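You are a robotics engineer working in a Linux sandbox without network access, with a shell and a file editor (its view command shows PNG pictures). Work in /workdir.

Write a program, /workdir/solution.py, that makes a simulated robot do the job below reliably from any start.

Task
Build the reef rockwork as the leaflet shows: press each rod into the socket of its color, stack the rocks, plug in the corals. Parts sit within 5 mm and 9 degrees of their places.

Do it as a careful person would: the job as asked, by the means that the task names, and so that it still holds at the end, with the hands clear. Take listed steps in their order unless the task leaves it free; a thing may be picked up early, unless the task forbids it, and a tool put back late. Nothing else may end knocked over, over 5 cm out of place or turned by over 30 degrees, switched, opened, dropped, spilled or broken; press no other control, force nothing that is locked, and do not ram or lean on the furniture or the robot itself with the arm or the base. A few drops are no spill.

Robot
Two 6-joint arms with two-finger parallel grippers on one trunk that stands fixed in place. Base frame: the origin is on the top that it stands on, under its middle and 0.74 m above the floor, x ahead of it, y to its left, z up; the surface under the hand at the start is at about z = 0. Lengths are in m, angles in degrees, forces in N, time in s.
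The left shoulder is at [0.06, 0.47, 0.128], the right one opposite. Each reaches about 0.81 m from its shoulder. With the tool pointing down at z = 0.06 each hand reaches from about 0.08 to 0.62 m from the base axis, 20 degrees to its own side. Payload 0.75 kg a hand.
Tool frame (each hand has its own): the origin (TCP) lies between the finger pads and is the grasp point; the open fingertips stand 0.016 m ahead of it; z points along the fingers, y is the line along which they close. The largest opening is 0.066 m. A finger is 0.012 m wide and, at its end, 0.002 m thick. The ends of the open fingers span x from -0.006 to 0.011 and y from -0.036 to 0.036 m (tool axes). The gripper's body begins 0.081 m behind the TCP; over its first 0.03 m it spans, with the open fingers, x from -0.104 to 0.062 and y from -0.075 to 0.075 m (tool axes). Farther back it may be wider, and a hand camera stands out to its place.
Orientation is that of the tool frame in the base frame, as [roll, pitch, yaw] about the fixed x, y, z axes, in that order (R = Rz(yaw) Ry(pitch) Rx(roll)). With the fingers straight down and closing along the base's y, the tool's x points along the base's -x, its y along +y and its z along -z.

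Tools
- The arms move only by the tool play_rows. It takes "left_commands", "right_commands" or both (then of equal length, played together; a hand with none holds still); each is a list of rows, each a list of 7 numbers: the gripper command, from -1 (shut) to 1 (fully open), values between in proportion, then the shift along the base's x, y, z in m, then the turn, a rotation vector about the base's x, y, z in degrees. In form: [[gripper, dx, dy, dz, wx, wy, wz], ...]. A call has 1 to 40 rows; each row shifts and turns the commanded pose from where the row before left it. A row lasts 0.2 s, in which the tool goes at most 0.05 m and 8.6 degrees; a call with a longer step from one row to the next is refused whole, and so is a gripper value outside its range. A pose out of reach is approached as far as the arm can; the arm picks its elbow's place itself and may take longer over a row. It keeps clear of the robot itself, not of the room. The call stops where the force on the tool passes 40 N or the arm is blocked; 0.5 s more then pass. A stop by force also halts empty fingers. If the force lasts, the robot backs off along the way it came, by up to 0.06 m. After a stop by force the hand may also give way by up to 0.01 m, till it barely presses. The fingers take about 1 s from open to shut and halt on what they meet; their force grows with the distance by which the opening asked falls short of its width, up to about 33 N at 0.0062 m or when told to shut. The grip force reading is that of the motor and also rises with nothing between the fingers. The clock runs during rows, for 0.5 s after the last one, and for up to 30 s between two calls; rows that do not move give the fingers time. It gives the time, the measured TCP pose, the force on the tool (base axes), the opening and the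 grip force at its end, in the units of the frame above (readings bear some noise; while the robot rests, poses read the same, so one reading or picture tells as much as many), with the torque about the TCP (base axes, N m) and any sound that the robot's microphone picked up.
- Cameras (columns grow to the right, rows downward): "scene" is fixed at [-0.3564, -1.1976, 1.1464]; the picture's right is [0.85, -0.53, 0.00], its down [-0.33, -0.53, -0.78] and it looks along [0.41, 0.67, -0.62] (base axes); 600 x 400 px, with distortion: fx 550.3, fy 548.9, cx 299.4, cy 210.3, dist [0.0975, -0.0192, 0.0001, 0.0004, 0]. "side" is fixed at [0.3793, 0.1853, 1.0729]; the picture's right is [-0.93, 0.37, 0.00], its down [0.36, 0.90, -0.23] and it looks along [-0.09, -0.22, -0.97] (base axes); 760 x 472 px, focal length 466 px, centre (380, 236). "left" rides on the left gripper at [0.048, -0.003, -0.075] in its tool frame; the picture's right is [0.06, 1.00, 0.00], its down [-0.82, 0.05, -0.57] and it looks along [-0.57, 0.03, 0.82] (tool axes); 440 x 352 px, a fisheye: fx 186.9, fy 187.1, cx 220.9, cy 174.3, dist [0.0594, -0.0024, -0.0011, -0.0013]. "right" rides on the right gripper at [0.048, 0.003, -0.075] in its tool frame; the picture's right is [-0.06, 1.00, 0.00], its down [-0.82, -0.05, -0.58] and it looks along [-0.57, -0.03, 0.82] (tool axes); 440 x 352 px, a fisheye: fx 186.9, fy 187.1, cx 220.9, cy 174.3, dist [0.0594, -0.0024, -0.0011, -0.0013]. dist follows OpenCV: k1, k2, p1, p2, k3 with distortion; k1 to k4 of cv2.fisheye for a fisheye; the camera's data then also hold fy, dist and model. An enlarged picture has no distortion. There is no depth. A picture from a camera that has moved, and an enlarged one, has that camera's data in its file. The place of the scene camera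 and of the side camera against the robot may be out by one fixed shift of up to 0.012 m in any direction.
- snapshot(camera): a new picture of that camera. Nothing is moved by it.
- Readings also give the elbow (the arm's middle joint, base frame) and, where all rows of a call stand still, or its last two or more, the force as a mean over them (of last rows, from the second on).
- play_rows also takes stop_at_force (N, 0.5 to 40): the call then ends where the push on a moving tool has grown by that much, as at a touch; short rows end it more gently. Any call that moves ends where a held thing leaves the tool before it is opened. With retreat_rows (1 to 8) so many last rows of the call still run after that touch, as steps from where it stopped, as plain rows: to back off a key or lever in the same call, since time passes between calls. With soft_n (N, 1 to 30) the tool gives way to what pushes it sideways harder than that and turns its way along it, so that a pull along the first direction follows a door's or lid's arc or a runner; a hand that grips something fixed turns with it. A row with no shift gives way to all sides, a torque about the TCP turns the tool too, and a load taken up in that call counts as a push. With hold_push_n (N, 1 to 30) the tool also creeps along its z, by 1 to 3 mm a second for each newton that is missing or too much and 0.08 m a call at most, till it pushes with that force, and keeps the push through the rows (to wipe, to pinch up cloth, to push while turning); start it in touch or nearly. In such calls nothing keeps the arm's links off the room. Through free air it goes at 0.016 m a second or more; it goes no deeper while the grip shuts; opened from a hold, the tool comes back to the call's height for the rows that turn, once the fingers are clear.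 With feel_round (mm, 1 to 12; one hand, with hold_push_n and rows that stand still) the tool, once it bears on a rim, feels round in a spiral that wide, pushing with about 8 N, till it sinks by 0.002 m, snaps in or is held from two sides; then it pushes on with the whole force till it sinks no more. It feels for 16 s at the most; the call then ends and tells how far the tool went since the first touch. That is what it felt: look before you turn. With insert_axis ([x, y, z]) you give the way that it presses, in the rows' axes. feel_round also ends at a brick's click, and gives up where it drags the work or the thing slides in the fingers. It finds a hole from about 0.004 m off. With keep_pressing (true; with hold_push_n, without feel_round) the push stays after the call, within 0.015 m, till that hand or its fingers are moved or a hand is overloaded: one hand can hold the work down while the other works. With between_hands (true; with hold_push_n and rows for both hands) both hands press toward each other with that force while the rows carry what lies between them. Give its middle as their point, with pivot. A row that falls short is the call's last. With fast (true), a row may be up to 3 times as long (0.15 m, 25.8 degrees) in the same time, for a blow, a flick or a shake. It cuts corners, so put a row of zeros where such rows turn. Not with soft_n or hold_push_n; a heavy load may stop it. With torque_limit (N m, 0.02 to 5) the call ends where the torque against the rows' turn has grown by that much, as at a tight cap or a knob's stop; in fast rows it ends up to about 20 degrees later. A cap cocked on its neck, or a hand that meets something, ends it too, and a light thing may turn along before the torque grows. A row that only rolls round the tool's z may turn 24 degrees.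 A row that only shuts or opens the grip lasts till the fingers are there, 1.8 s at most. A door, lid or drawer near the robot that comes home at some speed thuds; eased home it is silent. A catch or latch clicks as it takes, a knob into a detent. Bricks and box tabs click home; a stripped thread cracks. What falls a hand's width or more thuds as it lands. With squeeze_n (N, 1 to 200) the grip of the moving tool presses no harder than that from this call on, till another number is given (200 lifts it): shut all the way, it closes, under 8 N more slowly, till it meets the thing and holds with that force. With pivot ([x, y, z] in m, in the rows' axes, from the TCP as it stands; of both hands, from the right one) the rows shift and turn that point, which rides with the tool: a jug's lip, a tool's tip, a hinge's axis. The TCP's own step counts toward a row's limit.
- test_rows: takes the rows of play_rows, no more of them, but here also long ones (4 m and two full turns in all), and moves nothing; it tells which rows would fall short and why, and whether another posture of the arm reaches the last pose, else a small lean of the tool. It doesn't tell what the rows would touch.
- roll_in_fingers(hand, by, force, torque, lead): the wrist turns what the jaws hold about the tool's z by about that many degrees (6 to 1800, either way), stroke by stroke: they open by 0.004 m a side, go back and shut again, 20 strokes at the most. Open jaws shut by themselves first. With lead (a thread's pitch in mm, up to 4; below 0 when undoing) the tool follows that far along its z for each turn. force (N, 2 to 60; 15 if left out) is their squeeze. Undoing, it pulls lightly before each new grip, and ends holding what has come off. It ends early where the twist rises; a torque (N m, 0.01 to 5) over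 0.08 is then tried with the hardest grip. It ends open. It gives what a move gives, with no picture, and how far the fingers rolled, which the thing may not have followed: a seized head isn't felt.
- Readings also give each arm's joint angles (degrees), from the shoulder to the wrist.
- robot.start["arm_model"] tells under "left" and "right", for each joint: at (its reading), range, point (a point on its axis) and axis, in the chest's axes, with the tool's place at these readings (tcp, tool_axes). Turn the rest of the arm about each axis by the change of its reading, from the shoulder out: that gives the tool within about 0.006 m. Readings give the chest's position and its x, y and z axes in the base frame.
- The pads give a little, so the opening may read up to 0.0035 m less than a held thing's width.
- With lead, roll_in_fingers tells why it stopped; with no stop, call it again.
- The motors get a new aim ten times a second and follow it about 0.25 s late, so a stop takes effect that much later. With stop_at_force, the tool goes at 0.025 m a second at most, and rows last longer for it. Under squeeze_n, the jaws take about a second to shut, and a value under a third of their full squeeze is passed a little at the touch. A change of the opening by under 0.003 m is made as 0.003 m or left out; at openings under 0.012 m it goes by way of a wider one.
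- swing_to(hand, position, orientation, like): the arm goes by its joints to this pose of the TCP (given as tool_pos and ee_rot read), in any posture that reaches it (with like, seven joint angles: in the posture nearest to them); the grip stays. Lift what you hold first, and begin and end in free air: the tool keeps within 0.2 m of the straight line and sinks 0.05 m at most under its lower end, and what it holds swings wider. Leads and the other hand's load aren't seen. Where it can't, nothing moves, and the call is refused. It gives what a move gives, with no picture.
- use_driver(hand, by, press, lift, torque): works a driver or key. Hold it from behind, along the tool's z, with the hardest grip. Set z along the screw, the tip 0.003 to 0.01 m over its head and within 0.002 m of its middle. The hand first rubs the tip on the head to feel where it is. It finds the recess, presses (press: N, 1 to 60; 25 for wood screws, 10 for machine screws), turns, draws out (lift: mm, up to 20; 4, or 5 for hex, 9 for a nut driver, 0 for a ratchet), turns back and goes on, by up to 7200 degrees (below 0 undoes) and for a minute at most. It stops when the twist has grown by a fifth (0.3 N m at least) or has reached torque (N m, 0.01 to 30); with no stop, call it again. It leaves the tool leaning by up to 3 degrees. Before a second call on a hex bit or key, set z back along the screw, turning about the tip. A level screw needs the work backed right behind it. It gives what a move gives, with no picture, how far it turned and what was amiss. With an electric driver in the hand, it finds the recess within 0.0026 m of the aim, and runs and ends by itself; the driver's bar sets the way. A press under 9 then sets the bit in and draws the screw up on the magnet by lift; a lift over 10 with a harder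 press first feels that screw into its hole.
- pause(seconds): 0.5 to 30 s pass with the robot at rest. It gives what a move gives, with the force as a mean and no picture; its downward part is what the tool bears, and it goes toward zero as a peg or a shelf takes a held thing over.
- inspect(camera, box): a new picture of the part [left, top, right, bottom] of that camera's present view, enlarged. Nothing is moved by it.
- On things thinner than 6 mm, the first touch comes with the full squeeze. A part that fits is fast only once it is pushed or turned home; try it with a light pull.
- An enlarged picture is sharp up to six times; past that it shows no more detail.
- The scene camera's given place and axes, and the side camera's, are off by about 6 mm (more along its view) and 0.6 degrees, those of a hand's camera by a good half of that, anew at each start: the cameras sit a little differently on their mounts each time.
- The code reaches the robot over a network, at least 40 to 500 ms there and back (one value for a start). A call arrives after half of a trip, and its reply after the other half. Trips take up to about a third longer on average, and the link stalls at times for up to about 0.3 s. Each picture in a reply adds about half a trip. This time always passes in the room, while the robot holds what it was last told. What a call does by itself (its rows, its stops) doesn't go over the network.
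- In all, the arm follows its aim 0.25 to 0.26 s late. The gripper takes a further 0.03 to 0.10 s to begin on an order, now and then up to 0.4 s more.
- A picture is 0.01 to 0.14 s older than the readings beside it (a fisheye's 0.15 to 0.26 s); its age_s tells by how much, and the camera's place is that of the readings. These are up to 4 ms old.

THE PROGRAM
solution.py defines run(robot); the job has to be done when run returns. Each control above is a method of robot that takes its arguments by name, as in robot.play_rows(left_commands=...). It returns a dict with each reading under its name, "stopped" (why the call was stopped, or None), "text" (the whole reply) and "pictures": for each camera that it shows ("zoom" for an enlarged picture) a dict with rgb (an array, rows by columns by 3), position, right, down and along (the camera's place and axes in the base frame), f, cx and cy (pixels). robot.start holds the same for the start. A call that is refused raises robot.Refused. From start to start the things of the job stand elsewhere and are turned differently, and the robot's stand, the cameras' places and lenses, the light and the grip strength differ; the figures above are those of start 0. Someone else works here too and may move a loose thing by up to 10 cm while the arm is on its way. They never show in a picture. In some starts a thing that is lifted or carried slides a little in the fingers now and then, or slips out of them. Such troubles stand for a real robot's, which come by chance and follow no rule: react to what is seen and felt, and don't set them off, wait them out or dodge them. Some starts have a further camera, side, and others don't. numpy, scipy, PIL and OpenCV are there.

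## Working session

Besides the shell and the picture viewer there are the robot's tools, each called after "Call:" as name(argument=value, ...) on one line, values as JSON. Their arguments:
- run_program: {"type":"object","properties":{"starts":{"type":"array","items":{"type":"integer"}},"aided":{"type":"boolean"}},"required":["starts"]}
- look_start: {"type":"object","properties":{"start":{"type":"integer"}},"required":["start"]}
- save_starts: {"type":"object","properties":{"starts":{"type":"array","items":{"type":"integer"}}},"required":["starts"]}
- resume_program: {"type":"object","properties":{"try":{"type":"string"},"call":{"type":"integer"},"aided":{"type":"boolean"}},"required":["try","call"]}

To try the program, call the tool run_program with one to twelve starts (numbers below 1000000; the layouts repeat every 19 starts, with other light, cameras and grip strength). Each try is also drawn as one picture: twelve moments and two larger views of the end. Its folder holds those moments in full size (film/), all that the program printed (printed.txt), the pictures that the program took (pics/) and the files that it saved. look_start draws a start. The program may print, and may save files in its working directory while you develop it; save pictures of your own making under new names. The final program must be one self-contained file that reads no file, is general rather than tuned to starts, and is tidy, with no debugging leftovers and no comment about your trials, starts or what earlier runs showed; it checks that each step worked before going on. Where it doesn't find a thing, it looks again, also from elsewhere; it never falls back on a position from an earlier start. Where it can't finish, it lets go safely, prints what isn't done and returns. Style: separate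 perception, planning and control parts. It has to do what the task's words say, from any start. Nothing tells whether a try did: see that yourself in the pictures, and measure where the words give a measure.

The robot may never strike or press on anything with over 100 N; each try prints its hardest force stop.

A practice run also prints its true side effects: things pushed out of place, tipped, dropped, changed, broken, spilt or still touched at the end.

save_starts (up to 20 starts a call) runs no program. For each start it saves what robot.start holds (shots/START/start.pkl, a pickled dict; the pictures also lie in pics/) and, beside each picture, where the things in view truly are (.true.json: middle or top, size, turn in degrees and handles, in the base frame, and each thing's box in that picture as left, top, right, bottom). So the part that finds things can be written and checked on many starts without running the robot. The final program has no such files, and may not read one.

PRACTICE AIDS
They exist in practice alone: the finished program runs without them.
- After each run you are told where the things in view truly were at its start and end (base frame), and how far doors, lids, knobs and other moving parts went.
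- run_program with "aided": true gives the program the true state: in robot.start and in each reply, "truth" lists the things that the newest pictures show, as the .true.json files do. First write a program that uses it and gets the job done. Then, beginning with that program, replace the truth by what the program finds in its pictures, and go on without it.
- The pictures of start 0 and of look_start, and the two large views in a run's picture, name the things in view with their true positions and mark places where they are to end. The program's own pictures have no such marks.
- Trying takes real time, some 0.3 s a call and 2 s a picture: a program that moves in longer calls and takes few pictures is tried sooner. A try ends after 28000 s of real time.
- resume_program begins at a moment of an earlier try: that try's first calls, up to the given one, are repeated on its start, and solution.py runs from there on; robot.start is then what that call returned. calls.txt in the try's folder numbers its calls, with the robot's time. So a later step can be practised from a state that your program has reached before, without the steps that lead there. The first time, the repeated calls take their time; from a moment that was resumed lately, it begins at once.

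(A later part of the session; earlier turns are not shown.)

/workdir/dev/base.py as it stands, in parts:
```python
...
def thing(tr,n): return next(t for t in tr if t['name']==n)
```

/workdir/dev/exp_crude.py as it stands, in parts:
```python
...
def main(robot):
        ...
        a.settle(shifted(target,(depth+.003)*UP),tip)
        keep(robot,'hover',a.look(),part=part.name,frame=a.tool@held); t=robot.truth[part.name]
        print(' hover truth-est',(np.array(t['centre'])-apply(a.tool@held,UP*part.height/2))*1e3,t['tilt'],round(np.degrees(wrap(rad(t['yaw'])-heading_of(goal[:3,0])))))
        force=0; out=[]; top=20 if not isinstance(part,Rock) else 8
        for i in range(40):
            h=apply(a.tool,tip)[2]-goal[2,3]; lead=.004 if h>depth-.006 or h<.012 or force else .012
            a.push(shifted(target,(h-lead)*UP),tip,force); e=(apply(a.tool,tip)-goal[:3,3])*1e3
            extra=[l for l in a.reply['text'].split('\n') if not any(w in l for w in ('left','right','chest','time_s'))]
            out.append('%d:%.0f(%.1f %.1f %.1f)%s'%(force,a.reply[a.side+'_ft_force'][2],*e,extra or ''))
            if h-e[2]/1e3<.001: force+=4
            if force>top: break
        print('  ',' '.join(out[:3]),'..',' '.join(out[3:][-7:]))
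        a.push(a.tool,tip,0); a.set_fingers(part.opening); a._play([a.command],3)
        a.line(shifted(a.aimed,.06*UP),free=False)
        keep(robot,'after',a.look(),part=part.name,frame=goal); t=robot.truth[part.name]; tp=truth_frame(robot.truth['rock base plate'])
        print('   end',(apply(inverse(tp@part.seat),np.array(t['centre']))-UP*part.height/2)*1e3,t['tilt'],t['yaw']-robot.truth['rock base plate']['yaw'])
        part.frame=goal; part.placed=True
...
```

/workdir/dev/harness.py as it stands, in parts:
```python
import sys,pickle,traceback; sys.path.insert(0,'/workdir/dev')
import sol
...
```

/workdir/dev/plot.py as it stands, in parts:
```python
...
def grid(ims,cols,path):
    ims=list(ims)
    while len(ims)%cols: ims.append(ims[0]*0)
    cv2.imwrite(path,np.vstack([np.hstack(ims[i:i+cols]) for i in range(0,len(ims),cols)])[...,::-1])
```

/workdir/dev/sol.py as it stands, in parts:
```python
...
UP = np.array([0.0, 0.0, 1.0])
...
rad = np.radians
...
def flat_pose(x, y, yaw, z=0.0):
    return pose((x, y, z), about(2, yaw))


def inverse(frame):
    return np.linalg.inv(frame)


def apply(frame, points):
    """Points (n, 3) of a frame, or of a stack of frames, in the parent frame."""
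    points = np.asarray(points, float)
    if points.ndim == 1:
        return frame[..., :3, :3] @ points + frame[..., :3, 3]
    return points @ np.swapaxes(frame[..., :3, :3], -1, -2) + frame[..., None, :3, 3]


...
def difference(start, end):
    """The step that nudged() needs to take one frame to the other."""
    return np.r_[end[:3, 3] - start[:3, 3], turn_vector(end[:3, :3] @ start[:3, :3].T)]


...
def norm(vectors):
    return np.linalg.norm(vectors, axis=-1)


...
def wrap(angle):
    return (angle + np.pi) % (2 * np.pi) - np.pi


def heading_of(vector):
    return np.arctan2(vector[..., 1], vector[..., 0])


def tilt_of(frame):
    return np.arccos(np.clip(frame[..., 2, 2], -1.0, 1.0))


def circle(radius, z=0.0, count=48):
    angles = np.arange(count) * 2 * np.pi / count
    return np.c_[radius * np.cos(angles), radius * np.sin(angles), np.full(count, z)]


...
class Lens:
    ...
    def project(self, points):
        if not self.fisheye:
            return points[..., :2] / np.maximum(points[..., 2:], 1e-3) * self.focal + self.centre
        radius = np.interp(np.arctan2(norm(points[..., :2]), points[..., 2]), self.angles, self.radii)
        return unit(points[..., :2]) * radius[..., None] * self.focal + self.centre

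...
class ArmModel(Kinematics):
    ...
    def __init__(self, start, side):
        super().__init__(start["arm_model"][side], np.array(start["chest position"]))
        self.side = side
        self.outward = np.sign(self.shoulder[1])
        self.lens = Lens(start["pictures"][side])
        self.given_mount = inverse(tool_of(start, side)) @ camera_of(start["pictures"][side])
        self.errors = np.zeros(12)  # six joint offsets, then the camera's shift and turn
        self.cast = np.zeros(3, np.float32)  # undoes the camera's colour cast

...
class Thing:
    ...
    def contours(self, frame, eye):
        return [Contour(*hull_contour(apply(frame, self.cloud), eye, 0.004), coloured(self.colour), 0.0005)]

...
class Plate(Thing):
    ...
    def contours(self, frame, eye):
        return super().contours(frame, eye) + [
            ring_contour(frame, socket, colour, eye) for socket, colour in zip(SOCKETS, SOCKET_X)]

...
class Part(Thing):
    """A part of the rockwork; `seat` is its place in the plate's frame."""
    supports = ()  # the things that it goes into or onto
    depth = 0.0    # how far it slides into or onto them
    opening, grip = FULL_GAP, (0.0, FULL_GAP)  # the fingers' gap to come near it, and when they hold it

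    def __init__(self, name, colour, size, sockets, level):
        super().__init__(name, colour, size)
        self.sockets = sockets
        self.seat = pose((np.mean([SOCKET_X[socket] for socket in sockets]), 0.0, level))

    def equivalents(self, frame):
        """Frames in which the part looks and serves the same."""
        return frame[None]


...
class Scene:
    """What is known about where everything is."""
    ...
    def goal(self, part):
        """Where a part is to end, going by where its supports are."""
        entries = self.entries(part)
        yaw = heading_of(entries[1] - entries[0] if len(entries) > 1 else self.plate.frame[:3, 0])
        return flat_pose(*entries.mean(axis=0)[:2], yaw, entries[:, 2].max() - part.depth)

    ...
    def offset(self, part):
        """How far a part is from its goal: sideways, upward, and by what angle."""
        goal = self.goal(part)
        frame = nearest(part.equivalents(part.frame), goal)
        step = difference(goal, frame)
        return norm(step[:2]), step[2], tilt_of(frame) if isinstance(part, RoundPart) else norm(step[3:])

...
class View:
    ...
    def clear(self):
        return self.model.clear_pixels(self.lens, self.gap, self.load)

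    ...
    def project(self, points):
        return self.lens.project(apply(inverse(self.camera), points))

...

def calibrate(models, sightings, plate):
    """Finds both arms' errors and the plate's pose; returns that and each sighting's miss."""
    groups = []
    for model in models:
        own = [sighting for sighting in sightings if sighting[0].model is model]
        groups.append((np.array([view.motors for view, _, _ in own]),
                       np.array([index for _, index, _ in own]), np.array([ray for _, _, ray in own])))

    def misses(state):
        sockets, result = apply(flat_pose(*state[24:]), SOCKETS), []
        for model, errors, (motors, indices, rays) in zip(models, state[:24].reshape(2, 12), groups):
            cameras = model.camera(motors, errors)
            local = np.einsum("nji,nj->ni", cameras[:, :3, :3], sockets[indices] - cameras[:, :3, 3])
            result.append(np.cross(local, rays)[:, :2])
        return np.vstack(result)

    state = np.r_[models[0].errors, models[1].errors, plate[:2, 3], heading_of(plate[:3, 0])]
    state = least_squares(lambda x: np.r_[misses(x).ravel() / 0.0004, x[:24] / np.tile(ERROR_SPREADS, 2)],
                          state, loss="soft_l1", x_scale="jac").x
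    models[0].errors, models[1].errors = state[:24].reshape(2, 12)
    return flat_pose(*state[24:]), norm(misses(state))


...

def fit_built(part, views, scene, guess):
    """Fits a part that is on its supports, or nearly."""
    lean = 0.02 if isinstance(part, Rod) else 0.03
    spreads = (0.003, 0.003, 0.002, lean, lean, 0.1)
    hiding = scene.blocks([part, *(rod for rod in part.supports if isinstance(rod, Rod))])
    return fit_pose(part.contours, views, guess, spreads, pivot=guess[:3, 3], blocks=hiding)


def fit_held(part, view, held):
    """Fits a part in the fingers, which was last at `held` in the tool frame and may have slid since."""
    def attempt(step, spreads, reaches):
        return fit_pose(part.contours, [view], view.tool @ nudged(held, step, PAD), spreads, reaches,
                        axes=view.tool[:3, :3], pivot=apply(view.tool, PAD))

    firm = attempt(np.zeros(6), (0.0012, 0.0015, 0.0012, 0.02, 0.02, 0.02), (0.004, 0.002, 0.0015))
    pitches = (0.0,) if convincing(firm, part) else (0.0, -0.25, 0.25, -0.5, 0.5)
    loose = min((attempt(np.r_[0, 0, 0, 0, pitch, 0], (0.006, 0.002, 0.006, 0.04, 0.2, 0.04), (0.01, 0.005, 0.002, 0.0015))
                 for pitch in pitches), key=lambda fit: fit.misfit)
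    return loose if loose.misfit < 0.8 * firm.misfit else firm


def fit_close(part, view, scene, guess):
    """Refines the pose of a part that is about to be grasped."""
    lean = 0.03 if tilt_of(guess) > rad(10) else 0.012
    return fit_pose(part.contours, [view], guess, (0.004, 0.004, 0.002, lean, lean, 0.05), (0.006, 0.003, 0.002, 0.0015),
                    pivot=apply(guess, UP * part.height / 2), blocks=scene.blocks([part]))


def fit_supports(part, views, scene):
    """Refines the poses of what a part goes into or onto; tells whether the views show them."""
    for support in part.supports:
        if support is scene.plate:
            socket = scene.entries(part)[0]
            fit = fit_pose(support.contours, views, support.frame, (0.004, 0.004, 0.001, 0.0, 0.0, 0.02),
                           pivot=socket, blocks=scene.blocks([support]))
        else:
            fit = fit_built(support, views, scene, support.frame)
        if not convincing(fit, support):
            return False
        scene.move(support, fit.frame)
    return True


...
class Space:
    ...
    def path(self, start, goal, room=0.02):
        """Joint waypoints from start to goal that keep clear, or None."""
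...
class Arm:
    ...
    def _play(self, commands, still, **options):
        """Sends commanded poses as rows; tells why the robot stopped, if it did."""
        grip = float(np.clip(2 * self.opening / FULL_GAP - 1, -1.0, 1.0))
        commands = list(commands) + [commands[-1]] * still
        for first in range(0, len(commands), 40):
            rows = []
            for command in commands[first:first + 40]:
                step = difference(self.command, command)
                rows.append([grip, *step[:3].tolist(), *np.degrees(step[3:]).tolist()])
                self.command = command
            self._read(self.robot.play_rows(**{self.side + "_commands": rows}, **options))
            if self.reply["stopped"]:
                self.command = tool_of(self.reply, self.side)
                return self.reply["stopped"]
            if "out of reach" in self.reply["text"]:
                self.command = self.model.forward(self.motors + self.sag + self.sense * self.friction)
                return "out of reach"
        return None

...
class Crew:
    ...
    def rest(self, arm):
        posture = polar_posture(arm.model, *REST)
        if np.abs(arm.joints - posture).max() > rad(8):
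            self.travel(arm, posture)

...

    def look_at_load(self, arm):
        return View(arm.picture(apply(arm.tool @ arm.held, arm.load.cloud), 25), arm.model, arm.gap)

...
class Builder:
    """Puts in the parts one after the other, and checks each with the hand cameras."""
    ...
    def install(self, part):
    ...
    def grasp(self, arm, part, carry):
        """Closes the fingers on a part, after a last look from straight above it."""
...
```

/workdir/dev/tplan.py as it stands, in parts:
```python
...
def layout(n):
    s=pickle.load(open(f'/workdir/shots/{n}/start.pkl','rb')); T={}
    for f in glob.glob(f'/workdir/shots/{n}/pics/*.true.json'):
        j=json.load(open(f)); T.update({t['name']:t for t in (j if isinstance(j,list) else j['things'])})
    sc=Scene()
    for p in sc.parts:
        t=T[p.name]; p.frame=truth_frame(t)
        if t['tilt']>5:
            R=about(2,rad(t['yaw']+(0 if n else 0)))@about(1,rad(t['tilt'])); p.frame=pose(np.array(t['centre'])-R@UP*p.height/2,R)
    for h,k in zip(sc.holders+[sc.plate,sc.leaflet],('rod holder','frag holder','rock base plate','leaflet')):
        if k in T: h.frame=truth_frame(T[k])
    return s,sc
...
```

```bash
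cd /workdir; df -h . | tail -1; du -sh runs; cat > dev/watch.py <<'E'
"""Dev wrapper: runs sol.run with logging (truth only for the log)."""
import sys,pickle,traceback,copy,os; sys.path.insert(0,'/workdir/dev')
import sol
from sol import *
np.set_printoptions(suppress=True,linewidth=200,precision=1)
LOG={'views':[],'fits':[],'states':[],'calls':[]}
R=[None]; T0=time.time(); OUT=[None]
NAME={'plate':'rock base plate'}
class Spy:
    def __init__(s,r): s.r=r; s.start=r.start; s.Refused=r.Refused; s.truth={t['name']:t for t in r.start.get('truth',[]) or []}; s.n=0; s.t=0; s.fresh=set()
    def __getattr__(s,k):
        f=getattr(s.r,k)
        def g(**kw):
            o=f(**kw); s.n+=1; s.t=o.get('time_s',s.t)
            if k=='play_rows':
                LOG['calls'].append((s.n,kw,{x:y for x,y in o.items() if x not in ('pictures','truth')}))
                extra=[l for l in o['text'].split('\n') if l.strip() and not l.startswith(('left','right','chest','time_s','stops so far'))]
                if extra or o['stopped']: say('!!',o['stopped'],str(extra)[:260])
            for t in o.get('truth',[]) or []:
                old=s.truth.get(t['name'])
                if old and t['name'] not in s.fresh and norm(np.subtract(old['centre'],t['centre']))>.012 and not any(a.load is not None and a.load.name==t['name'] for a in (B[0].crew.arms.values() if B[0] else ())):
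                    say('** moved',t['name'],old['centre'],old['yaw'],old['tilt'],'->',t['centre'],t['yaw'],t['tilt'])
                s.truth[t['name']]=t
            return o
        return g
B=[None]
def say(*a):
    if OUT[0] is None: OUT[0]=open('trace.txt','w')
    print('%4d %4.0f'%(R[0].n if R[0] else 0,R[0].t if R[0] else 0),*a,file=OUT[0],flush=True)
def err(thing,frame):
    t=R[0].truth.get(NAME.get(thing.name,thing.name)) if R[0] else None
    if t is None: return ''
    e=(apply(frame,UP*thing.height/2)-t['centre'])*1e3
    return 'err %s tilt %.0f/%.0f'%(e,np.degrees(tilt_of(frame)),t['tilt'])+('' if isinstance(thing,RoundPart) else ' yaw %.0f'%np.degrees(wrap(heading_of(frame[:3,0])-rad(t['yaw']))))
def fs(fit): return 'None' if fit is None else 'a%.2f s%.2f m%.2f'%(fit.agreement,fit.seen,fit.misfit*1e3)
def ids(views): return [getattr(v,'id',-1) for v in views]
def wrap_fn(owner,name,after):
    f=getattr(owner,name)
    def g(*a,**k):
        t=time.process_time(); r=f(*a,**k); after(r,time.process_time()-t,*a,**k); return r
    setattr(owner,name,g)
def frames(sc): return [(None if t.frame is None else t.frame.copy(),t.placed) for t in sc.things]
def rec(kind,thing,views,fit,guess=None):
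    LOG['fits'].append(dict(kind=kind,name=thing.name,views=ids(views),fit=fit,guess=guess,scene=frames(B[0].scene),truth=dict(R[0].truth),n=R[0].n))
def on_view(v,dt,crew,arm,*a,**k):
    v.id=len(LOG['views']); c=copy.copy(v); c.rgb=cv2.imencode('.jpg',v.rgb,[1,97,cv2.IMWRITE_JPEG_SAMPLING_FACTOR,cv2.IMWRITE_JPEG_SAMPLING_FACTOR_444])[1]; c.n=R[0].n; c.truth=dict(R[0].truth); LOG['views'].append(c)
DEPTH=[0]
def install_hooks():
    wrap_fn(Crew,'look',on_view); wrap_fn(Crew,'look_at_load',on_view)
    def f(r,dt,thing,views,scene,area=None,*a,**k):
        rec('locate',thing,views,r); say('locate',thing.name,fs(r),err(thing,r.frame) if r else '','%.0fs'%dt, ids(views) if len(views)<4 else '')
    wrap_fn(sol,'locate',f)
    ft=sol.fit_thing
    def fit_thing(thing,views,scene,guess,*a,**k):
        r=ft(thing,views,scene,guess,*a,**k)
        if guess is thing.frame: rec('track',thing,views,r,guess); say(' track',thing.name,fs(r),'d',difference(guess,r.frame)[:3]*1e3,err(thing,r.frame),ids(views))
        return r
    sol.fit_thing=fit_thing
    def f(r,dt,part,views,scene,guess): rec('built',part,views,r,guess); say(' built',part.name,fs(r),'d',difference(guess,r.frame)[:3]*1e3,err(part,r.frame),ids(views))
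    wrap_fn(sol,'fit_built',f)
    def f(r,dt,part,view,scene,guess): rec('close',part,[view],r,guess); say(' close',fs(r),'d',difference(guess,r.frame)[:3]*1e3,err(part,r.frame),view.id)
    wrap_fn(sol,'fit_close',f)
    def f(r,dt,part,view,held):
        rec('held',part,[view],r,held); h=inverse(view.tool)@r.frame; d=difference(held,h)
        say(' held',fs(r),'gap %.1f'%(view.gap*1e3),'d',d[:3]*1e3,np.degrees(d[3:]),err(part,r.frame),view.id)
    wrap_fn(sol,'fit_held',f)
    def f(r,dt,part,views,scene): say(' supports',r,'plate',err(scene.plate,scene.plate.frame),ids(views))
    wrap_fn(sol,'fit_supports',f)
    def f(r,dt,*a): say('calibrate',np.percentile(r[1]*1e3,[50,90,100]).round(2).tolist(),len(r[1]),err(B[0].scene.plate,r[0]))
    wrap_fn(sol,'calibrate',f)
    def f(c,dt,pl,part,*a):
        say(' carry',None if c is None else '%s pitch %.0f roll %.0f %s'%(c.side,-np.degrees(np.arctan2(c.grasp[2,0],-c.grasp[2,2])),np.degrees(np.arcsin(c.grasp[2,1])),'' if c.final else 'STOP %s'%(c.target[:2,3]*1e3)),'%.0fs'%dt)
    wrap_fn(Planner,'carry',f)
    P=[]
    def f(r,dt,arm,target,point,force): P.append((force,apply(arm.tool,point),arm.reply[arm.side+'_ft_force'][2]))
    wrap_fn(Arm,'push',f)
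    ins=Builder.insert
    def insert(self,arm,goal,*a,**k):
        P.clear(); n=R[0].n; e0=(apply(arm.tool,arm.held[:3,3])-goal[:3,3])*1e3
        try: r=ins(self,arm,goal,*a,**k)
        finally: say(' insert',e0,' '.join('%d:%.0f'%(f,m)+'(%.1f %.1f %.1f)'%tuple((p-goal[:3,3])*1e3) for f,p,m in P))
        return r
    Builder.insert=insert
    def f(r,dt,arm,target,point=np.zeros(3),**k): say(' settle',(apply(arm.tool,point)-apply(target,point))*1e3)
    wrap_fn(Arm,'settle',f)
    def f(r,dt,self,arm,part):
        o=self.scene.offset(part); say(' check',r,'%.1f %.1f %.1f'%(o[0]*1e3,o[1]*1e3,np.degrees(o[2])),'TRUE',true_off(part))
    wrap_fn(Builder,'check',f)
    plan=Builder.plan
    def plan2(self,part):
        say('==',part.name,'real %.0f'%(time.time()-T0)); LOG['states'].append((R[0].n,part.name,snapshot(self))); return plan(self,part)
    Builder.plan=plan2
    init=Builder.__init__
    def init2(self,robot): init(self,robot); B[0]=self
    Builder.__init__=init2
    def pr(*a): say('PRINT',*a); print(R[0].n,*a)
    sol.print=pr
def snapshot(b):
    arms=list(b.crew.arms.values()); r=b.robot; b.robot=None
    for a in arms: a.robot=None; a.reply={k:v for k,v in a.reply.items() if k not in ('pictures','truth')}
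    s=pickle.dumps(b); b.robot=r
    for a in arms: a.robot=r
    return s
def true_off(part):
    T=R[0].truth
    if part.name not in T or 'rock base plate' not in T: return ''
    p,t=T['rock base plate'],T[part.name]; P=flat_pose(*p['centre'][:2],rad(p['yaw']))
    e=(apply(inverse(P@part.seat),np.array(t['centre']))-UP*part.height/2)*1e3
    return '%s t%d'%(e,t['tilt'])+(' y%d'%np.degrees(wrap(rad(t['yaw']-p['yaw']))) if isinstance(part,Rock) else '')
def dump():
    for v in LOG['views']:
        for k in ('tones','clear'): v.__dict__.pop(k,None)
    pickle.dump(LOG,open('log.pkl','wb'))
def watched(robot,body=None):
    R[0]=Spy(robot); install_hooks()
    try: (body or sol.run)(R[0])
    except Exception: say(traceback.format_exc()); print(traceback.format_exc()[-900:])
    if B[0] and R[0].truth:
        for p in B[0].scene.parts: say('END',p.name,true_off(p))
    print('calls',R[0].n,'real %.0f cpu %.0f'%(time.time()-T0,time.process_time())); dump()
def resumed(robot,folder,n):
    L=pickle.load(open(f'/workdir/runs/{folder}/log.pkl','rb')); n0,name,s=[x for x in L['states'] if x[0]==n][0]
    def body(r):
        b=pickle.loads(s); b.robot=r; r.n=n0; B[0]=b
        for a in b.crew.arms.values(): a.robot=r
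        names=[p.name for p in b.scene.parts]
        try:
            for p in b.scene.parts[names.index(name):]: b.install(p)
        except Trouble as t: sol.print('Stopped',t)
        for a in b.crew.arms.values(): b.crew.rest(a)
    watched(robot,body)
# ---- offline helpers
def load(folder):
    L=pickle.load(open(f'/workdir/runs/{folder}/log.pkl','rb'))
    class V:
        def __getitem__(s,i):
            if isinstance(i,(list,tuple)): return [s[k] for k in i]
            v=copy.copy(L['views'][i]); v.rgb=cv2.imdecode(v.rgb,1); return v
    L['V']=V(); return L
def scene_of(rec):
    sc=Scene()
    for t,(f,p) in zip(sc.things,rec['scene']): t.frame,t.placed=f,p
    return sc,[t for t in sc.things if t.name==rec['name']][0]
def overlay(view,contours,im=None,col=(255,0,0)):
    im=view.rgb.copy() if im is None else im
    for c in contours:
        if len(c.points):
            for p in view.project(c.points): cv2.circle(im,tuple(int(x) for x in np.clip((p-.5)*16,-3e4,3e4)),10 if view.lens.fisheye else 20,col,-1,cv2.LINE_AA,4)
    return im
E
cat > solution.py <<'E'
import sys; sys.path.insert(0,'/workdir/dev')
import watch
def run(robot): watch.watched(robot)
E
cp solution.py dev/run_watch.py; cd dev; python3 -c "import watch; watch.install_hooks()"
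```

```text
/dev/vda        252G  3.0G   79G   4% /
1.3G	runs
```

Call:
run_program(starts=[334], aided=true)

```text
start 334: the program ran to its end; ended at 1050 s after 470 calls; force stops 0; side effects: none; picture: runs/021_start334/film.png
truly, at the start (base frame, m): rock base plate middle [0.241, 0.089, 0.009], turned -82.0 degrees; white rock middle [0.407, -0.002, 0.021], turned 14.0 degrees; beige rock middle [0.067, -0.233, 0.021], turned 47.0 degrees; purple rock middle [0.109, -0.132, 0.025], turned 16.0 degrees; pink rock middle [0.378, 0.109, 0.016], turned -59.0 degrees; grey rock middle [0.465, 0.4, 0.018], turned -29.0 degrees; long arch rock middle [0.334, 0.354, 0.015], turned -92.0 degrees; teal staghorn coral middle [0.448, -0.135, 0.028], turned -1.0 degrees; orange polyp coral middle [0.392, -0.249, 0.019], turned -107.0 degrees; green brain coral middle [0.255, -0.418, 0.022], turned -1.0 degrees; orange rod middle [0.201, 0.364, 0.06], turned -104.0 degrees; yellow rod middle [0.188, 0.311, 0.044], turned -104.0 degrees; green rod middle [0.215, 0.418, 0.051], turned -104.0 degrees; rod holder middle [0.201, 0.364, 0.014], turned -104.0 degrees; frag holder middle [0.33, -0.24, 0.014], turned -90.0 degrees; leaflet middle [0.612, 0.093, 0.133], turned -84.0 degrees
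truly, at the end (base frame, m): rock base plate middle [0.245, 0.079, 0.009], turned -83.0 degrees; white rock middle [0.234, 0.173, 0.039], turned -84.0 degrees; beige rock middle [0.106, -0.297, 0.021], turned 42.0 degrees; purple rock middle [0.109, -0.132, 0.025], turned 16.0 degrees; pink rock middle [0.378, 0.109, 0.016], turned -59.0 degrees; grey rock middle [0.465, 0.4, 0.018], turned -29.0 degrees; long arch rock middle [0.334, 0.354, 0.015], turned -92.0 degrees; teal staghorn coral middle [0.448, -0.135, 0.028], turned -1.0 degrees; orange polyp coral middle [0.392, -0.249, 0.019], turned -107.0 degrees; green brain coral middle [0.255, -0.418, 0.022], turned -1.0 degrees; orange rod middle [0.234, 0.173, 0.056], turned -126.0 degrees; yellow rod middle [0.247, 0.064, 0.04], turned -114.0 degrees; green rod middle [0.258, -0.026, 0.047], turned -148.0 degrees; rod holder middle [0.2, 0.36, 0.014], turned -104.0 degrees; frag holder middle [0.33, -0.24, 0.014], turned -90.0 degrees
380 white rock: it has moved
387 white rock: it has moved
394 white rock: it has moved
423 beige rock: it has moved
428 beige rock: no arm can take it
433 beige rock: no arm can take it
438 beige rock: no arm can take it
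443 beige rock: no arm can take it
448 beige rock: no arm can take it
453 beige rock: no arm can take it
458 beige rock: no arm can take it
463 beige rock: no arm can take it
468 beige rock: no arm can take it
469 Stopped: the beige rock could not be put in
calls 470 real 1044 cpu 115
```

```bash
cd /workdir; cut -c1-420 runs/021_start334/trace.txt | head -190
```

```text
  69  168 calibrate [0.24, 0.45, 0.78] 60 err [-3.1  3.3  0. ] tilt 0/0 yaw 0
  69  168 locate leaflet a0.70 s0.54 m0.85 err [ 1.6  7.9 -4.5] tilt 2/0 yaw -179 1s 
  69  168 locate holder a0.91 s0.80 m0.98  1s 
  69  168 locate holder a0.94 s1.00 m0.73  1s 
  69  168 locate long arch rock a0.97 s0.98 m0.71 err [-8.5  4.4 -1. ] tilt 0/0 yaw 1 5s 
  69  168 locate orange rod a0.81 s0.77 m0.72 err [-7.   2.3  1.3] tilt 1/0 1s 
  69  168 locate white rock a0.88 s1.00 m0.82 err [-2.8  6.2 -3.3] tilt 1/0 yaw 1 3s 
  69  168 locate green rod a0.99 s0.49 m0.53 err [-8.3  1.7 -0.1] tilt 0/0 1s 
  69  168 locate beige rock a0.88 s1.00 m0.91 err [-2.   1.4 -1.3] tilt 0/0 yaw 1 2s 
  69  168 locate purple rock a0.96 s0.95 m0.85 err [-0.7  0.5 -1. ] tilt 1/0 yaw 2 2s 
  69  168 locate yellow rod a0.83 s0.67 m0.66 err [-6.6  2.3  0.9] tilt 0/0 1s 
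  69  168 locate pink rock a0.89 s1.00 m0.78 err [-5.1  5.3 -2.3] tilt 0/0 yaw 1 2s 
  69  168 locate grey rock a0.57 s1.00 m1.22 err [-8.5  5.1 -2.6] tilt 0/0 yaw 171 2s 
  69  168 locate teal staghorn coral a0.81 s1.00 m0.99 err [-1.5  5.2  1. ] tilt 0/0 3s 
  69  168 locate green brain coral a0.19 s1.00 m1.37 err [ 1.   3.4 -0.5] tilt 0/0 4s 
  69  168 locate orange polyp coral a0.89 s0.92 m0.89 err [-0.9  5.   0.7] tilt 0/0 3s 
  95  254 locate green brain coral a0.19 s1.00 m1.30 err [ 0.2  2.6 -0.9] tilt 0/0 5s 
 121  315 locate green brain coral a0.19 s1.00 m1.29 err [ 0.3  2.8 -0.5] tilt 0/0 7s 
 121  315 == orange rod real 266
 121  315  carry left pitch 20 roll 0  1s
 126  338  track orange rod a0.89 s0.77 m0.35 d [ 0.5  0.3 -0.9] err [-6.9  2.5  0.4] tilt 0/0 [56, 57]
 126  338  track plate a0.85 s0.35 m0.47 d [ 1.  -6.5 -3.8] err [-2.1 -3.2 -3.8] tilt 0/0 yaw 0 [56, 57]
 126  338  track holder a0.81 s0.90 m0.44 d [-0.   0.1 -1.5]  [56, 57]
 126  338  track long arch rock a0.84 s0.72 m0.60 d [ 0.8  0.2 -0.8] err [-7.7  4.6 -1.8] tilt 0/0 yaw 1 [56, 57]
 126  338  track green rod a0.95 s0.47 m0.24 d [0.6 1.2 0.2] err [-7.9  2.7  0.2] tilt 0/0 [56, 57]
 126  338  track yellow rod a0.91 s0.58 m0.29 d [-0.4 -1.7 -0.8] err [-6.8  1.3  0.1] tilt 1/0 [56, 57]
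 126  338  carry left pitch 20 roll 0  1s
 129  345  close a0.94 s0.79 m0.13 d [0.1 0.6 0.4] err [-7.   2.8  0.8] tilt 0/0 58
 131  350  settle [-0.2  0.  -0.6]
 135  357  held a1.00 s0.56 m0.08 gap 8.4 d [ 1.   1.1 -0.2] [-0.4  0.6  0.1] err [-7.9  2.8  0. ] tilt 1/1 59
 139  368  supports True plate err [-3.1  3.1 -1. ] tilt 0/0 yaw 0 [60, 61]
 141  372  held a0.86 s0.56 m0.26 gap 8.4 d [ 0.3 -0.5 -0.3] [ 0.4  0.1 -0.2] err [-4.5  2.5 -0.4] tilt 1/1 62
 143  376  settle [ 0.3  0.4 -0.4]
 150  387 !! None ['heard: snap']
 157  397  insert [ 0.3  0.4 15.6] 0:1(-1.2 -0.7 12.0) 0:7(-0.0 -2.3 10.5) 0:8(0.2 -3.3 10.3) 4:1(-2.2 1.5 3.3) 0:8(-0.3 -1.7 1.4) 0:8(0.2 -2.2 1.3) 4:12(0.7 -2.1 0.3) 4:15(0.6 -2.2 0.2) 8:17(0.4 -2.4 0.2) 12:22(0.3 -2.1 0.0) 16:22(-0.2 -1.3 -0.6) 20:23(-0.7 -0.9 -2.2) 20:23(-1.0 -0.7 -3.8) 0:-1(-0.4 -0.3 -3.9)
 162  407  built orange rod a0.83 s0.85 m0.32 d [-0.7  1.4  1.3] err [-5.2  4.2  1. ] tilt 0/0 [63, 64]
 162  407  check True 1.6 1.3 0.5 TRUE [0.2 1.2 0. ] t0
 162  407 == yellow rod real 360
 162  407  carry left pitch 10 roll 0  1s
 167  422  track yellow rod a0.91 s0.71 m0.33 d [-0.3  0.4  0. ] err [-6.2  2.   0.1] tilt 0/0 [65, 66]
 167  422  track plate a0.59 s0.38 m1.00 d [ 4.4 -5.6 -5.3] err [ 1.5 -2.2 -6.3] tilt 2/0 yaw -1 [65, 66]
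 167  422  track holder a0.84 s0.71 m0.47 d [ 2.1  0.8 -3.9]  [65, 66]
 167  422  track long arch rock a0.76 s0.73 m0.73 d [ 0.2 -0.2 -0. ] err [-7.5  4.3 -1.9] tilt 0/0 yaw 1 [65, 66]
 167  422  track green rod a0.92 s0.34 m0.21 d [ 0.7  0.2 -1.3] err [-6.2  3.7 -1.2] tilt 0/0 [65, 66]
 167  422  carry left pitch 10 roll 0  1s
 170  429  close a0.93 s0.75 m0.11 d [-0.3  0.2  0.5] err [-6.5  2.2  0.6] tilt 0/0 67
 173  436  settle [-0.4  0.4  0.4]
 177  442  held a1.00 s0.30 m0.03 gap 8.4 d [ 0.4  0.  -0.5] [ 0.3  0.4 -0.1] err [-6.9  2.9  0.4] tilt 1/1 68
 181  452  supports True plate err [-2.8  3.2 -0.1] tilt 2/0 yaw -1 [69, 70]
 183  456  held a0.52 s0.30 m0.70 gap 8.4 d [ 0.1  0.1 -0.1] [-0.   0.1  0. ] err [-3.9  2.9 -0.4] tilt 0/1 71
 190  472  settle [-0.1 -0.8  1.5]
 196  481 !! None ['heard: snap']
 203  491  insert [-0.1 -0.8 17.5] 0:1(-0.8 -0.5 14.2) 0:2(-0.6 -1.1 10.3) 0:10(-0.0 -2.1 9.8) 4:14(-0.2 -2.2 9.7) 8:8(-2.2 1.8 0.9) 4:12(-0.8 -0.3 -0.1) 4:14(-0.8 -0.4 -0.2) 8:17(-0.8 -0.5 -0.2) 12:21(-0.8 -0.8 -0.6) 16:23(-1.1 -0.9 -1.6) 16:21(-1.1 -0.8 -1.8) 20:22(-1.3 -0.6 -4.9) 0:0(-0.8 -0.2 -4.7)
 208  500  built yellow rod a0.79 s0.76 m0.38 d [-0.5 -0.5 -0.3] err [-3.1  3.  -0.2] tilt 0/0 [72, 73]
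 208  500  check True 0.7 -0.3 0.2 TRUE [ 0.1 -0.1  0. ] t0
 208  500 == green rod real 461
 208  500  carry left pitch 10 roll 0  1s
 213  517  track green rod a0.91 s0.79 m0.34 d [-2.6 -2.8  1.9] err [-8.5  3.   0.7] tilt 0/0 [74, 75]
 213  517  track holder a0.83 s0.91 m0.47 d [-3.1 -3.6  4.1]  [74, 75]
 213  517  track long arch rock a0.73 s0.52 m0.65 d [-1.8  0.   0.6] err [-9.3  4.3 -1.3] tilt 0/0 yaw 1 [74, 75]
 213  517  carry left pitch 10 roll 0  1s
 216  524  close a1.00 s0.74 m0.10 d [-0.1 -0.1 -0. ] err [-8.6  3.   0.7] tilt 1/0 76
 218  529  settle [ 0.  -0.2 -0.4]
 222  535  held a1.00 s0.43 m0.08 gap 8.4 d [-1.1  0.2  1.7] [ 0.3  0.6 -0.1] err [-7.5  1.8 -1.3] tilt 1/0 77
 226  547  supports True plate err [ 0.3  3.9 -2. ] tilt 2/0 yaw -2 [78, 79]
 228  551  held a0.68 s0.43 m0.51 gap 8.4 d [ 0.2 -0.  -0. ] [-0.   0.1  0. ] err [-1.2  2.2 -2.2] tilt 0/1 80
 235  567  settle [ 0.3 -1.5  0.4]
 242  577 !! None ['heard: snap']
 249  588  insert [ 0.3 -1.5 16.4] 0:1(-1.0 -0.5 10.7) 0:2(-1.1 -1.3 7.8) 0:2(-1.0 -1.1 4.8) 0:0(-1.0 -1.0 1.8) 0:3(-0.9 -1.2 -0.5) 0:9(-0.7 -1.9 -0.7) 4:11(-0.4 -1.9 -1.6) 4:12(-0.2 -2.5 -1.7) 8:15(-0.2 -2.7 -1.7) 12:17(-0.3 -2.8 -1.8) 16:20(-0.4 -2.5 -1.9) 20:22(-0.5 -2.5 -2.8) 20:23(-0.6 -2.6 -3.8) 0:-2(-0.1 -2.3 -3.8)
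 254  597  built green rod a0.77 s0.80 m0.41 d [-0.6 -0.3  0. ] err [-2.1  3.5 -0.3] tilt 0/0 [81, 82]
 254  597  check True 0.6 0.0 0.3 TRUE [-0.1  1.2  0. ] t0
 254  597 == white rock real 565
 254  597  carry left pitch 20 roll 0  0s
 259  610  track white rock a0.91 s0.99 m0.44 d [-0.2 -0.2 -0.6] err [-2.8  6.  -3.9] tilt 1/0 yaw 2 [83, 84]
 259  610  track plate a0.92 s0.15 m0.32 d [-7.  12.6 13.1] err [-6.8 16.7 11.2] tilt 2/0 yaw 1 [83, 84]
 259  610  track pink rock a0.95 s0.61 m0.50 d [ 0.2  0.3 -0.2] err [-4.9  5.5 -2.5] tilt 0/0 yaw -1 [83, 84]
 259  610  track teal staghorn coral a0.76 s0.46 m0.79 d [ 0.   2.3 -2.6] err [-1.5  7.6 -1.7] tilt 0/0 [83, 84]
 259  610  carry left pitch 20 roll 0  0s
 261  614  close a0.89 s1.00 m0.36 d [ 0.1 -0.3  0.3] err [-2.6  5.8 -3.6] tilt 1/0 yaw 1 85
 263  619  settle [-0.  -0.4 -0.4]
 268  628  held a0.65 s0.72 m0.72 gap 53.8 d [ 0.5  0.6 -0.9] [-0.   0.1 -0.8] err [-2.5  5.8 -2.7] tilt 2/0 yaw 2 86
 272  638  built orange rod a0.83 s0.76 m0.30 d [  3.7 -14.1  -8.7] err [-5.2  2.8  1.1] tilt 0/0 [87, 88]
 272  638  supports True plate err [-6.8 16.7 11.2] tilt 2/0 yaw 1 [87, 88]
 274  641  held a0.64 s0.72 m0.73 gap 53.8 d [ 0.3 -0.  -0.2] [-0.2  0.4  0.2] err [-3.5  3.5 -2.1] tilt 1/1 yaw 1 89
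 277  648  settle [-0.4  0.   0.9]
 292  671  insert [-0.4  0.  92.9] 0:0(-0.2 0.3 89.4) 0:0(-0.2 0.9 85.4) 0:-0(0.1 0.7 81.5) 0:-0(0.4 0.8 68.2) 0:1(-0.7 0.7 55.4) 0:1(-0.6 0.6 43.1) 0:0(-0.4 0.8 31.3) 0:1(-0.3 0.4 19.9) 0:1(-0.8 0.7 8.0) 0:0(-0.7 0.9 3.5) 0:1(-0.7 0.7 -0.4) 0:6(-0.8 -0.1 -2.5) 0:8(-0.6 -0.3 -2.8) 4:11(-0.5 -0.6 -3.1) 0:-2(-1.2 0.4 -2.9)
 297  679  built white rock a0.52 s0.98 m0.85 d [-1.1  1.7 -2.7] err [-3.8  4.2 -1.6] tilt 1/0 yaw 1 [90, 91]
 297  679  check False 2.0 -2.7 1.3 TRUE [-1.  -2.3  0. ] t0 y0
 297  679 == white rock real 659
 297  679  carry left pitch 20 roll 0  0s
 301  689  track white rock a0.55 s0.80 m0.83 d [-0.2 -0.3 -0.4] err [-4.   3.9 -2. ] tilt 1/0 yaw 0 [92, 93]
 301  689  track plate a0.74 s0.59 m0.65 d [  4.  -15.1 -13.3] err [-2.8  1.2 -2.1] tilt 1/0 yaw 1 [92, 93]
 301  689  track holder a0.00 s0.00 m0.00 d [0. 0. 0.]  [92, 93]
 301  689  track long arch rock a0.97 s0.11 m0.26 d [3.9 0.3 0.5] err [-5.3  4.6 -0.8] tilt 0/0 yaw -1 [92, 93]
 301  689  track pink rock a0.95 s0.22 m0.59 d [ 2.4 -2.4 -1.1] err [-2.6  3.1 -3.6] tilt 0/0 yaw -5 [92, 93]
 301  689  carry left pitch 20 roll 0  0s
 303  693  close a0.58 s0.86 m0.80 d [-3.4 16.   8.7] err [-3.2  3.9 -3.8] tilt 2/0 yaw 3 94
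 307  702  settle [ 0.3 -0.7  0.6]
 317  719  insert [-3.   7.4  4.7] 0:13(-2.6 3.1 2.6) 0:18(-2.6 2.7 2.3) 4:13(-2.4 1.2 -0.6) 4:17(-2.2 0.6 -2.3) 4:18(-2.1 0.3 -2.5) 8:22(-2.2 0.2 -2.8) 0:-0(-3.2 0.6 -2.5)
 322  727  built white rock a0.55 s1.00 m0.81 d [-2.5  7.3  6.7] err [-3.7  4.4 -2.8] tilt 1/0 yaw 1 [95, 96]
 322  727  check False 7.7 6.7 2.4 TRUE [ 2.  -2.7  0. ] t0 y2
 322  727 == white rock real 715
 322  727  carry left pitch 20 roll 0  0s
 326  738  track white rock a0.54 s0.87 m0.84 d [-0.3 -0.1  0.9] err [-4.1  4.4 -1.9] tilt 1/0 yaw 0 [97, 98]
 326  738  track plate a0.84 s0.53 m0.51 d [ 2.2 -8.7  1.3] err [-3.6  2.6 -0.9] tilt 1/0 yaw 1 [97, 98]
 326  738  track holder a0.00 s0.00 m0.00 d [0. 0. 0.]  [97, 98]
 326  738  track long arch rock a0.87 s0.14 m0.47 d [-0.6  0.3 -0.2] err [-6.   4.9 -1. ] tilt 0/0 yaw -0 [97, 98]
 326  738  track pink rock a0.91 s0.37 m0.58 d [ 1.7 -1.1 -2.2] err [-0.8  2.  -5.7] tilt 0/0 yaw -5 [97, 98]
 326  738  carry left pitch 20 roll 0  0s
 328  742  close a0.62 s0.94 m0.72 d [-2.3  9.  -1.5] err [-4.3  4.6 -2. ] tilt 1/0 yaw 1 99
 333  753  settle [ 0.4 -0.5  0.3]
 337  761  held a0.72 s0.74 m0.61 gap 54.6 d [-0.7  0.8 -0.6] [ 0.   0.5 -0.1] err [-4.5  4.4 -1.1] tilt 2/0 yaw 1 100
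 341  769  built orange rod a0.91 s0.60 m0.18 d [-1.1 13.   8.4] err [-5.   3.   0.4] tilt 1/0 [101, 102]
 341  769  supports True plate err [-4.6  2.6 -0.9] tilt 1/0 yaw 1 [101, 102]
 343  772  held a0.63 s0.74 m0.74 gap 54.6 d [ 0.2  0.3 -0.1] [-0.1  1.1  0.2] err [-3.   3.8 -2. ] tilt 1/0 yaw 1 103
 350  788  settle [-0.4  0.6  0.4]
 369  817  insert [-0.4  0.6 92.4] 0:0(0.2 0.6 88.5) 0:0(0.4 0.6 84.8) 0:-1(0.5 0.4 80.2) 0:-0(-0.7 1.0 68.2) 0:0(-0.7 0.9 57.1) 0:-0(0.1 0.4 46.4) 0:-2(-0.2 0.3 35.7) 0:0(-0.7 0.5 24.6) 0:0(-0.7 0.8 14.3) 0:0(-0.2 0.4 11.6) 0:1(-1.2 0.9 8.8) 0:0(-0.7 0.3 5.5) 0:1(-0.8 0.3 2.6) 0:1(-1.3 0.6 -0.2) 0:3(-1.1 -0.1 -1.7) 0:6(-0.7 -0.6 -1.8) 4:12(-0.7 -0.9 -2.0) 8:13(-0.7 -1.0 -2.0) 0:-3(-1.8 -0.2 -1.1)
 374  825  built white rock a0.55 s1.00 m0.83 d [-2.   1.  -2.5] err [-4.2  3.8 -2.1] tilt 1/0 yaw 1 [104, 105]
 374  825  check False 2.3 -2.5 1.2 TRUE [ 0.1 -1.4  0. ] t0 y0
 374  825 == white rock real 835
 374  825  carry left pitch -25 roll 0  0s
 378  832  track white rock a0.49 s0.88 m0.92 d [-0.2 -0.4  0.5] err [-4.5  3.4 -1.6] tilt 1/0 yaw 0 [106, 107]
 378  832  track plate a0.78 s0.67 m0.61 d [ 1.8 -0.4 -0.7] err [-2.9  2.2 -1.6] tilt 1/0 yaw 1 [106, 107]
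 378  832  track holder a0.00 s0.00 m0.00 d [0. 0. 0.]  [106, 107]
 378  832  track long arch rock a0.94 s0.25 m0.48 d [-2.2 -0.6  0.4] err [-8.1  4.3 -0.6] tilt 0/0 yaw 1 [106, 107]
 378  832  track pink rock a1.00 s0.14 m0.36 d [0.1 3.  0.1] err [-0.7  5.  -5.7] tilt 0/0 yaw -3 [106, 107]
 378  832  carry left pitch -25 roll 0  0s
 380  838  close a0.32 s0.91 m1.07 d [-3.1 -0.6  0.6] err [-4.6  2.8 -2.4] tilt 1/0 yaw 0 108
 380  838 PRINT white rock: it has moved
 381  841 == white rock real 851
 381  841  carry left pitch -25 roll 0  0s
 385  850  track white rock a0.50 s0.86 m0.93 d [-2.6  0.2  1.1] err [-4.2  3.4 -1.9] tilt 1/0 yaw 0 [109, 110]
 385  850  track plate a0.59 s0.47 m0.82 d [ 2.1  1.2 -0.9] err [-0.6  3.5 -2.5] tilt 2/0 yaw 1 [109, 110]
 385  850  track holder a0.90 s0.05 m0.31 d [-1.5  6.7  0.5]  [109, 110]
 385  850  track long arch rock a1.00 s0.13 m0.28 d [ 2.2 -0.1  0.3] err [-5.9  4.3 -0.3] tilt 0/0 yaw -1 [109, 110]
 385  850  track pink rock a0.92 s0.68 m0.50 d [-4.9 -0.2  3. ] err [-5.5  4.7 -2.7] tilt 1/0 yaw 1 [109, 110]
 385  850  carry left pitch -25 roll 0  0s
 387  856  close a0.26 s0.93 m1.16 d [-2.4 -2.2  0.4] err [-4.3  2.9 -3.5] tilt 1/0 yaw 0 111
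 387  856 PRINT white rock: it has moved
 388  859 == white rock real 869
 388  859  carry left pitch -25 roll 0  0s
 392  867  track white rock a0.52 s0.89 m0.89 d [-2.8 -1.6  1.9] err [-4.7  3.4 -2. ] tilt 1/0 yaw 0 [112, 113]
 392  867  track plate a0.74 s0.61 m0.72 d [-1.7 -5.1  0.2] err [-2.4 -1.8 -2.3] tilt 1/0 yaw 1 [112, 113]
 392  867  track holder a1.00 s0.19 m0.12 d [-1.2 -1.6 -1.1]  [112, 113]
 392  867  track long arch rock a0.95 s0.27 m0.38 d [-2.2  0.4 -0.6] err [-8.1  4.7 -0.9] tilt 0/0 yaw 1 [112, 113]
 392  867  track pink rock a0.89 s0.41 m0.67 d [ 6.7 -1.3 -3.3] err [ 1.1  3.4 -6. ] tilt 1/0 yaw -1 [112, 113]
 392  867  carry left pitch -25 roll 0  0s
 394  872  close a0.40 s0.95 m1.00 d [ 1.8  6.  -1.9] err [-4.7  3.4 -1.6] tilt 2/0 yaw 1 114
 394  872 PRINT white rock: it has moved
 395  876 == white rock real 884
 395  876  carry left pitch -25 roll 0  0s
 399  884  track white rock a0.46 s0.86 m0.94 d [ 2.3  6.2 -2.4] err [-4.3  3.6 -2.1] tilt 1/0 yaw 1 [115, 116]
 399  884  track plate a0.74 s0.63 m0.69 d [-0.9  2.5  0.8] err [-3.3  0.7 -1.5] tilt 1/0 yaw 1 [115, 116]
 399  884  track holder a1.00 s0.11 m0.18 d [-0.7  1.5 -0.2]  [115, 116]
 399  884  track long arch rock a0.93 s0.22 m0.35 d [ 1.3 -0.4  0.6] err [-6.8  4.2 -0.4] tilt 0/0 yaw -1 [115, 116]
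 399  884  track pink rock a0.93 s0.42 m0.34 d [-5.7  1.5  1.8] err [-4.7  4.9 -4.2] tilt 1/0 yaw 2 [115, 116]
 399  884  carry left pitch -25 roll 0  0s
 401  888  close a0.40 s0.92 m0.97 d [-0.  -0.4  0.1] err [-4.4  3.1 -2. ] tilt 1/0 yaw 1 117
 405  898  settle [ 0.7  0.4 -0.3]
 411  909  insert [-2.3  3.1 -1.6] 0:14(-1.9 2.1 -2.8) 0:11(-1.9 2.1 -3.2) 0:-2(-1.7 2.0 -3.0)
 416  918  built white rock a0.51 s1.00 m0.88 d [-0.8  2.7 -1.6] err [-3.7  3.4 -1.9] tilt 2/0 yaw 2 [118, 119]
 416  918  check True 2.8 -1.6 1.6 TRUE [0.4 0.5 0. ] t0 y0
 416  918 == beige rock real 925
 416  918  carry right pitch 10 roll 0  0s
 421  937  track beige rock a0.95 s1.00 m0.37 d [-1.4  1.4 -0.4] err [-3.2  2.8 -1.8] tilt 0/0 yaw 1 [120, 121]
 421  937  track purple rock a0.97 s0.13 m0.40 d [-1.   1.8  0.1] err [-1.6  2.3 -0.9] tilt 1/0 yaw 3 [120, 121]
 421  937  carry right pitch 10 roll 0  0s
 422  940 ** moved beige rock [0.067, -0.233, 0.021] 47.0 0 -> [0.106, -0.297, 0.021] 42.0 0
 423  940  close a0.00 s1.00 m1.50 d [0. 0. 0.] err [-42.2  66.8  -1.8] tilt 0/0 yaw 6 122
 423  940 PRINT beige rock: it has moved
 424  944 == beige rock real 945
 424  944  carry right pitch 10 roll 0  0s
 428  950  track beige rock a0.00 s1.00 m1.50 d [0. 0. 0.] err [-42.2  66.8  -1.8] tilt 0/0 yaw 6 [123, 124]
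 428  950 locate beige rock a0.51 s0.98 m0.93 err [-1.8 -0.8  0.8] tilt 167/0 yaw -6 1s [123, 124]
 428  950  track purple rock a0.90 s0.07 m0.30 d [-2.   1.6  0. ] err [-3.7  3.9 -0.9] tilt 1/0 yaw -1 [123, 124]
 428  950  carry None 0s
 428  950 PRINT beige rock: no arm can take it
 429  955 == beige rock real 956
 429  955  carry None 0s
 433  962  track beige rock a0.45 s1.00 m0.98 d [0.6 0.7 0.7] err [-2.7  1.3  1.2] tilt 171/0 yaw 5 [125, 126]
 433  962  track purple rock a0.00 s0.00 m0.00 d [0. 0. 0.] err [-1.6  2.3 -0.9] tilt 1/0 yaw 3 [125, 126]
 433  962  carry None 0s
 433  962 PRINT beige rock: no arm can take it
 434  966 == beige rock real 966
 434  966  carry None 0s
 438  973  track beige rock a0.50 s1.00 m0.94 d [ 0.7 -0.7 -1. ] err [-2.8  1.7  0. ] tilt 173/0 yaw 4 [127, 128]
 438  973  track purple rock a0.88 s0.18 m0.49 d [-0.3 -1.  -1.2] err [-1.9  1.3 -2.1] tilt 1/0 yaw -1 [127, 128]
 438  973  carry None 0s
 438  973 PRINT beige rock: no arm can take it
 439  977 == beige rock real 976
```

```bash
cd /workdir/dev; cat > t.py <<'E'
from watch import *
from plot import grid
L=load('021_start334'); ims=[]
def show(rec,k=0,size=(440,400)):
    sc,th=scene_of(rec); v=L['V'][rec['views'][k]]
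    im=overlay(v,th.contours(rec['fit'].frame,v.eye))
    if v.lens.fisheye and th.name!='plate':
        c=v.project(apply(rec['fit'].frame,UP*th.height/2)).astype(int); h=60 if isinstance(th,Rock) else 25; c=np.clip(c,h,v.lens.size-h); im=im[c[1]-h:c[1]+h,c[0]-h:c[0]+h]
    ims.append(cv2.resize(im,size,interpolation=cv2.INTER_AREA if im.shape[0]>400 else cv2.INTER_CUBIC))
F=L['fits']
f=lambda kind,name,v:[r for r in F if r['kind']==kind and r['name'].startswith(name) and v in r['views']][0]
show(f('built','white',90));show(f('built','white',90),1);show(f('close','white',108));show(f('held','white',86))
show(f('track','plate',65));show(f('track','plate',65),1);show(f('track','plate',83));show(f('track','plate',83),1)
show(f('held','yellow',71))
r=[r for r in F if r['name'].startswith('green brain')][0]
for k in (6,7,8): show(r,k)
grid(ims,4,'m.png')
E
python3 t.py
```

```text
(no output)
```

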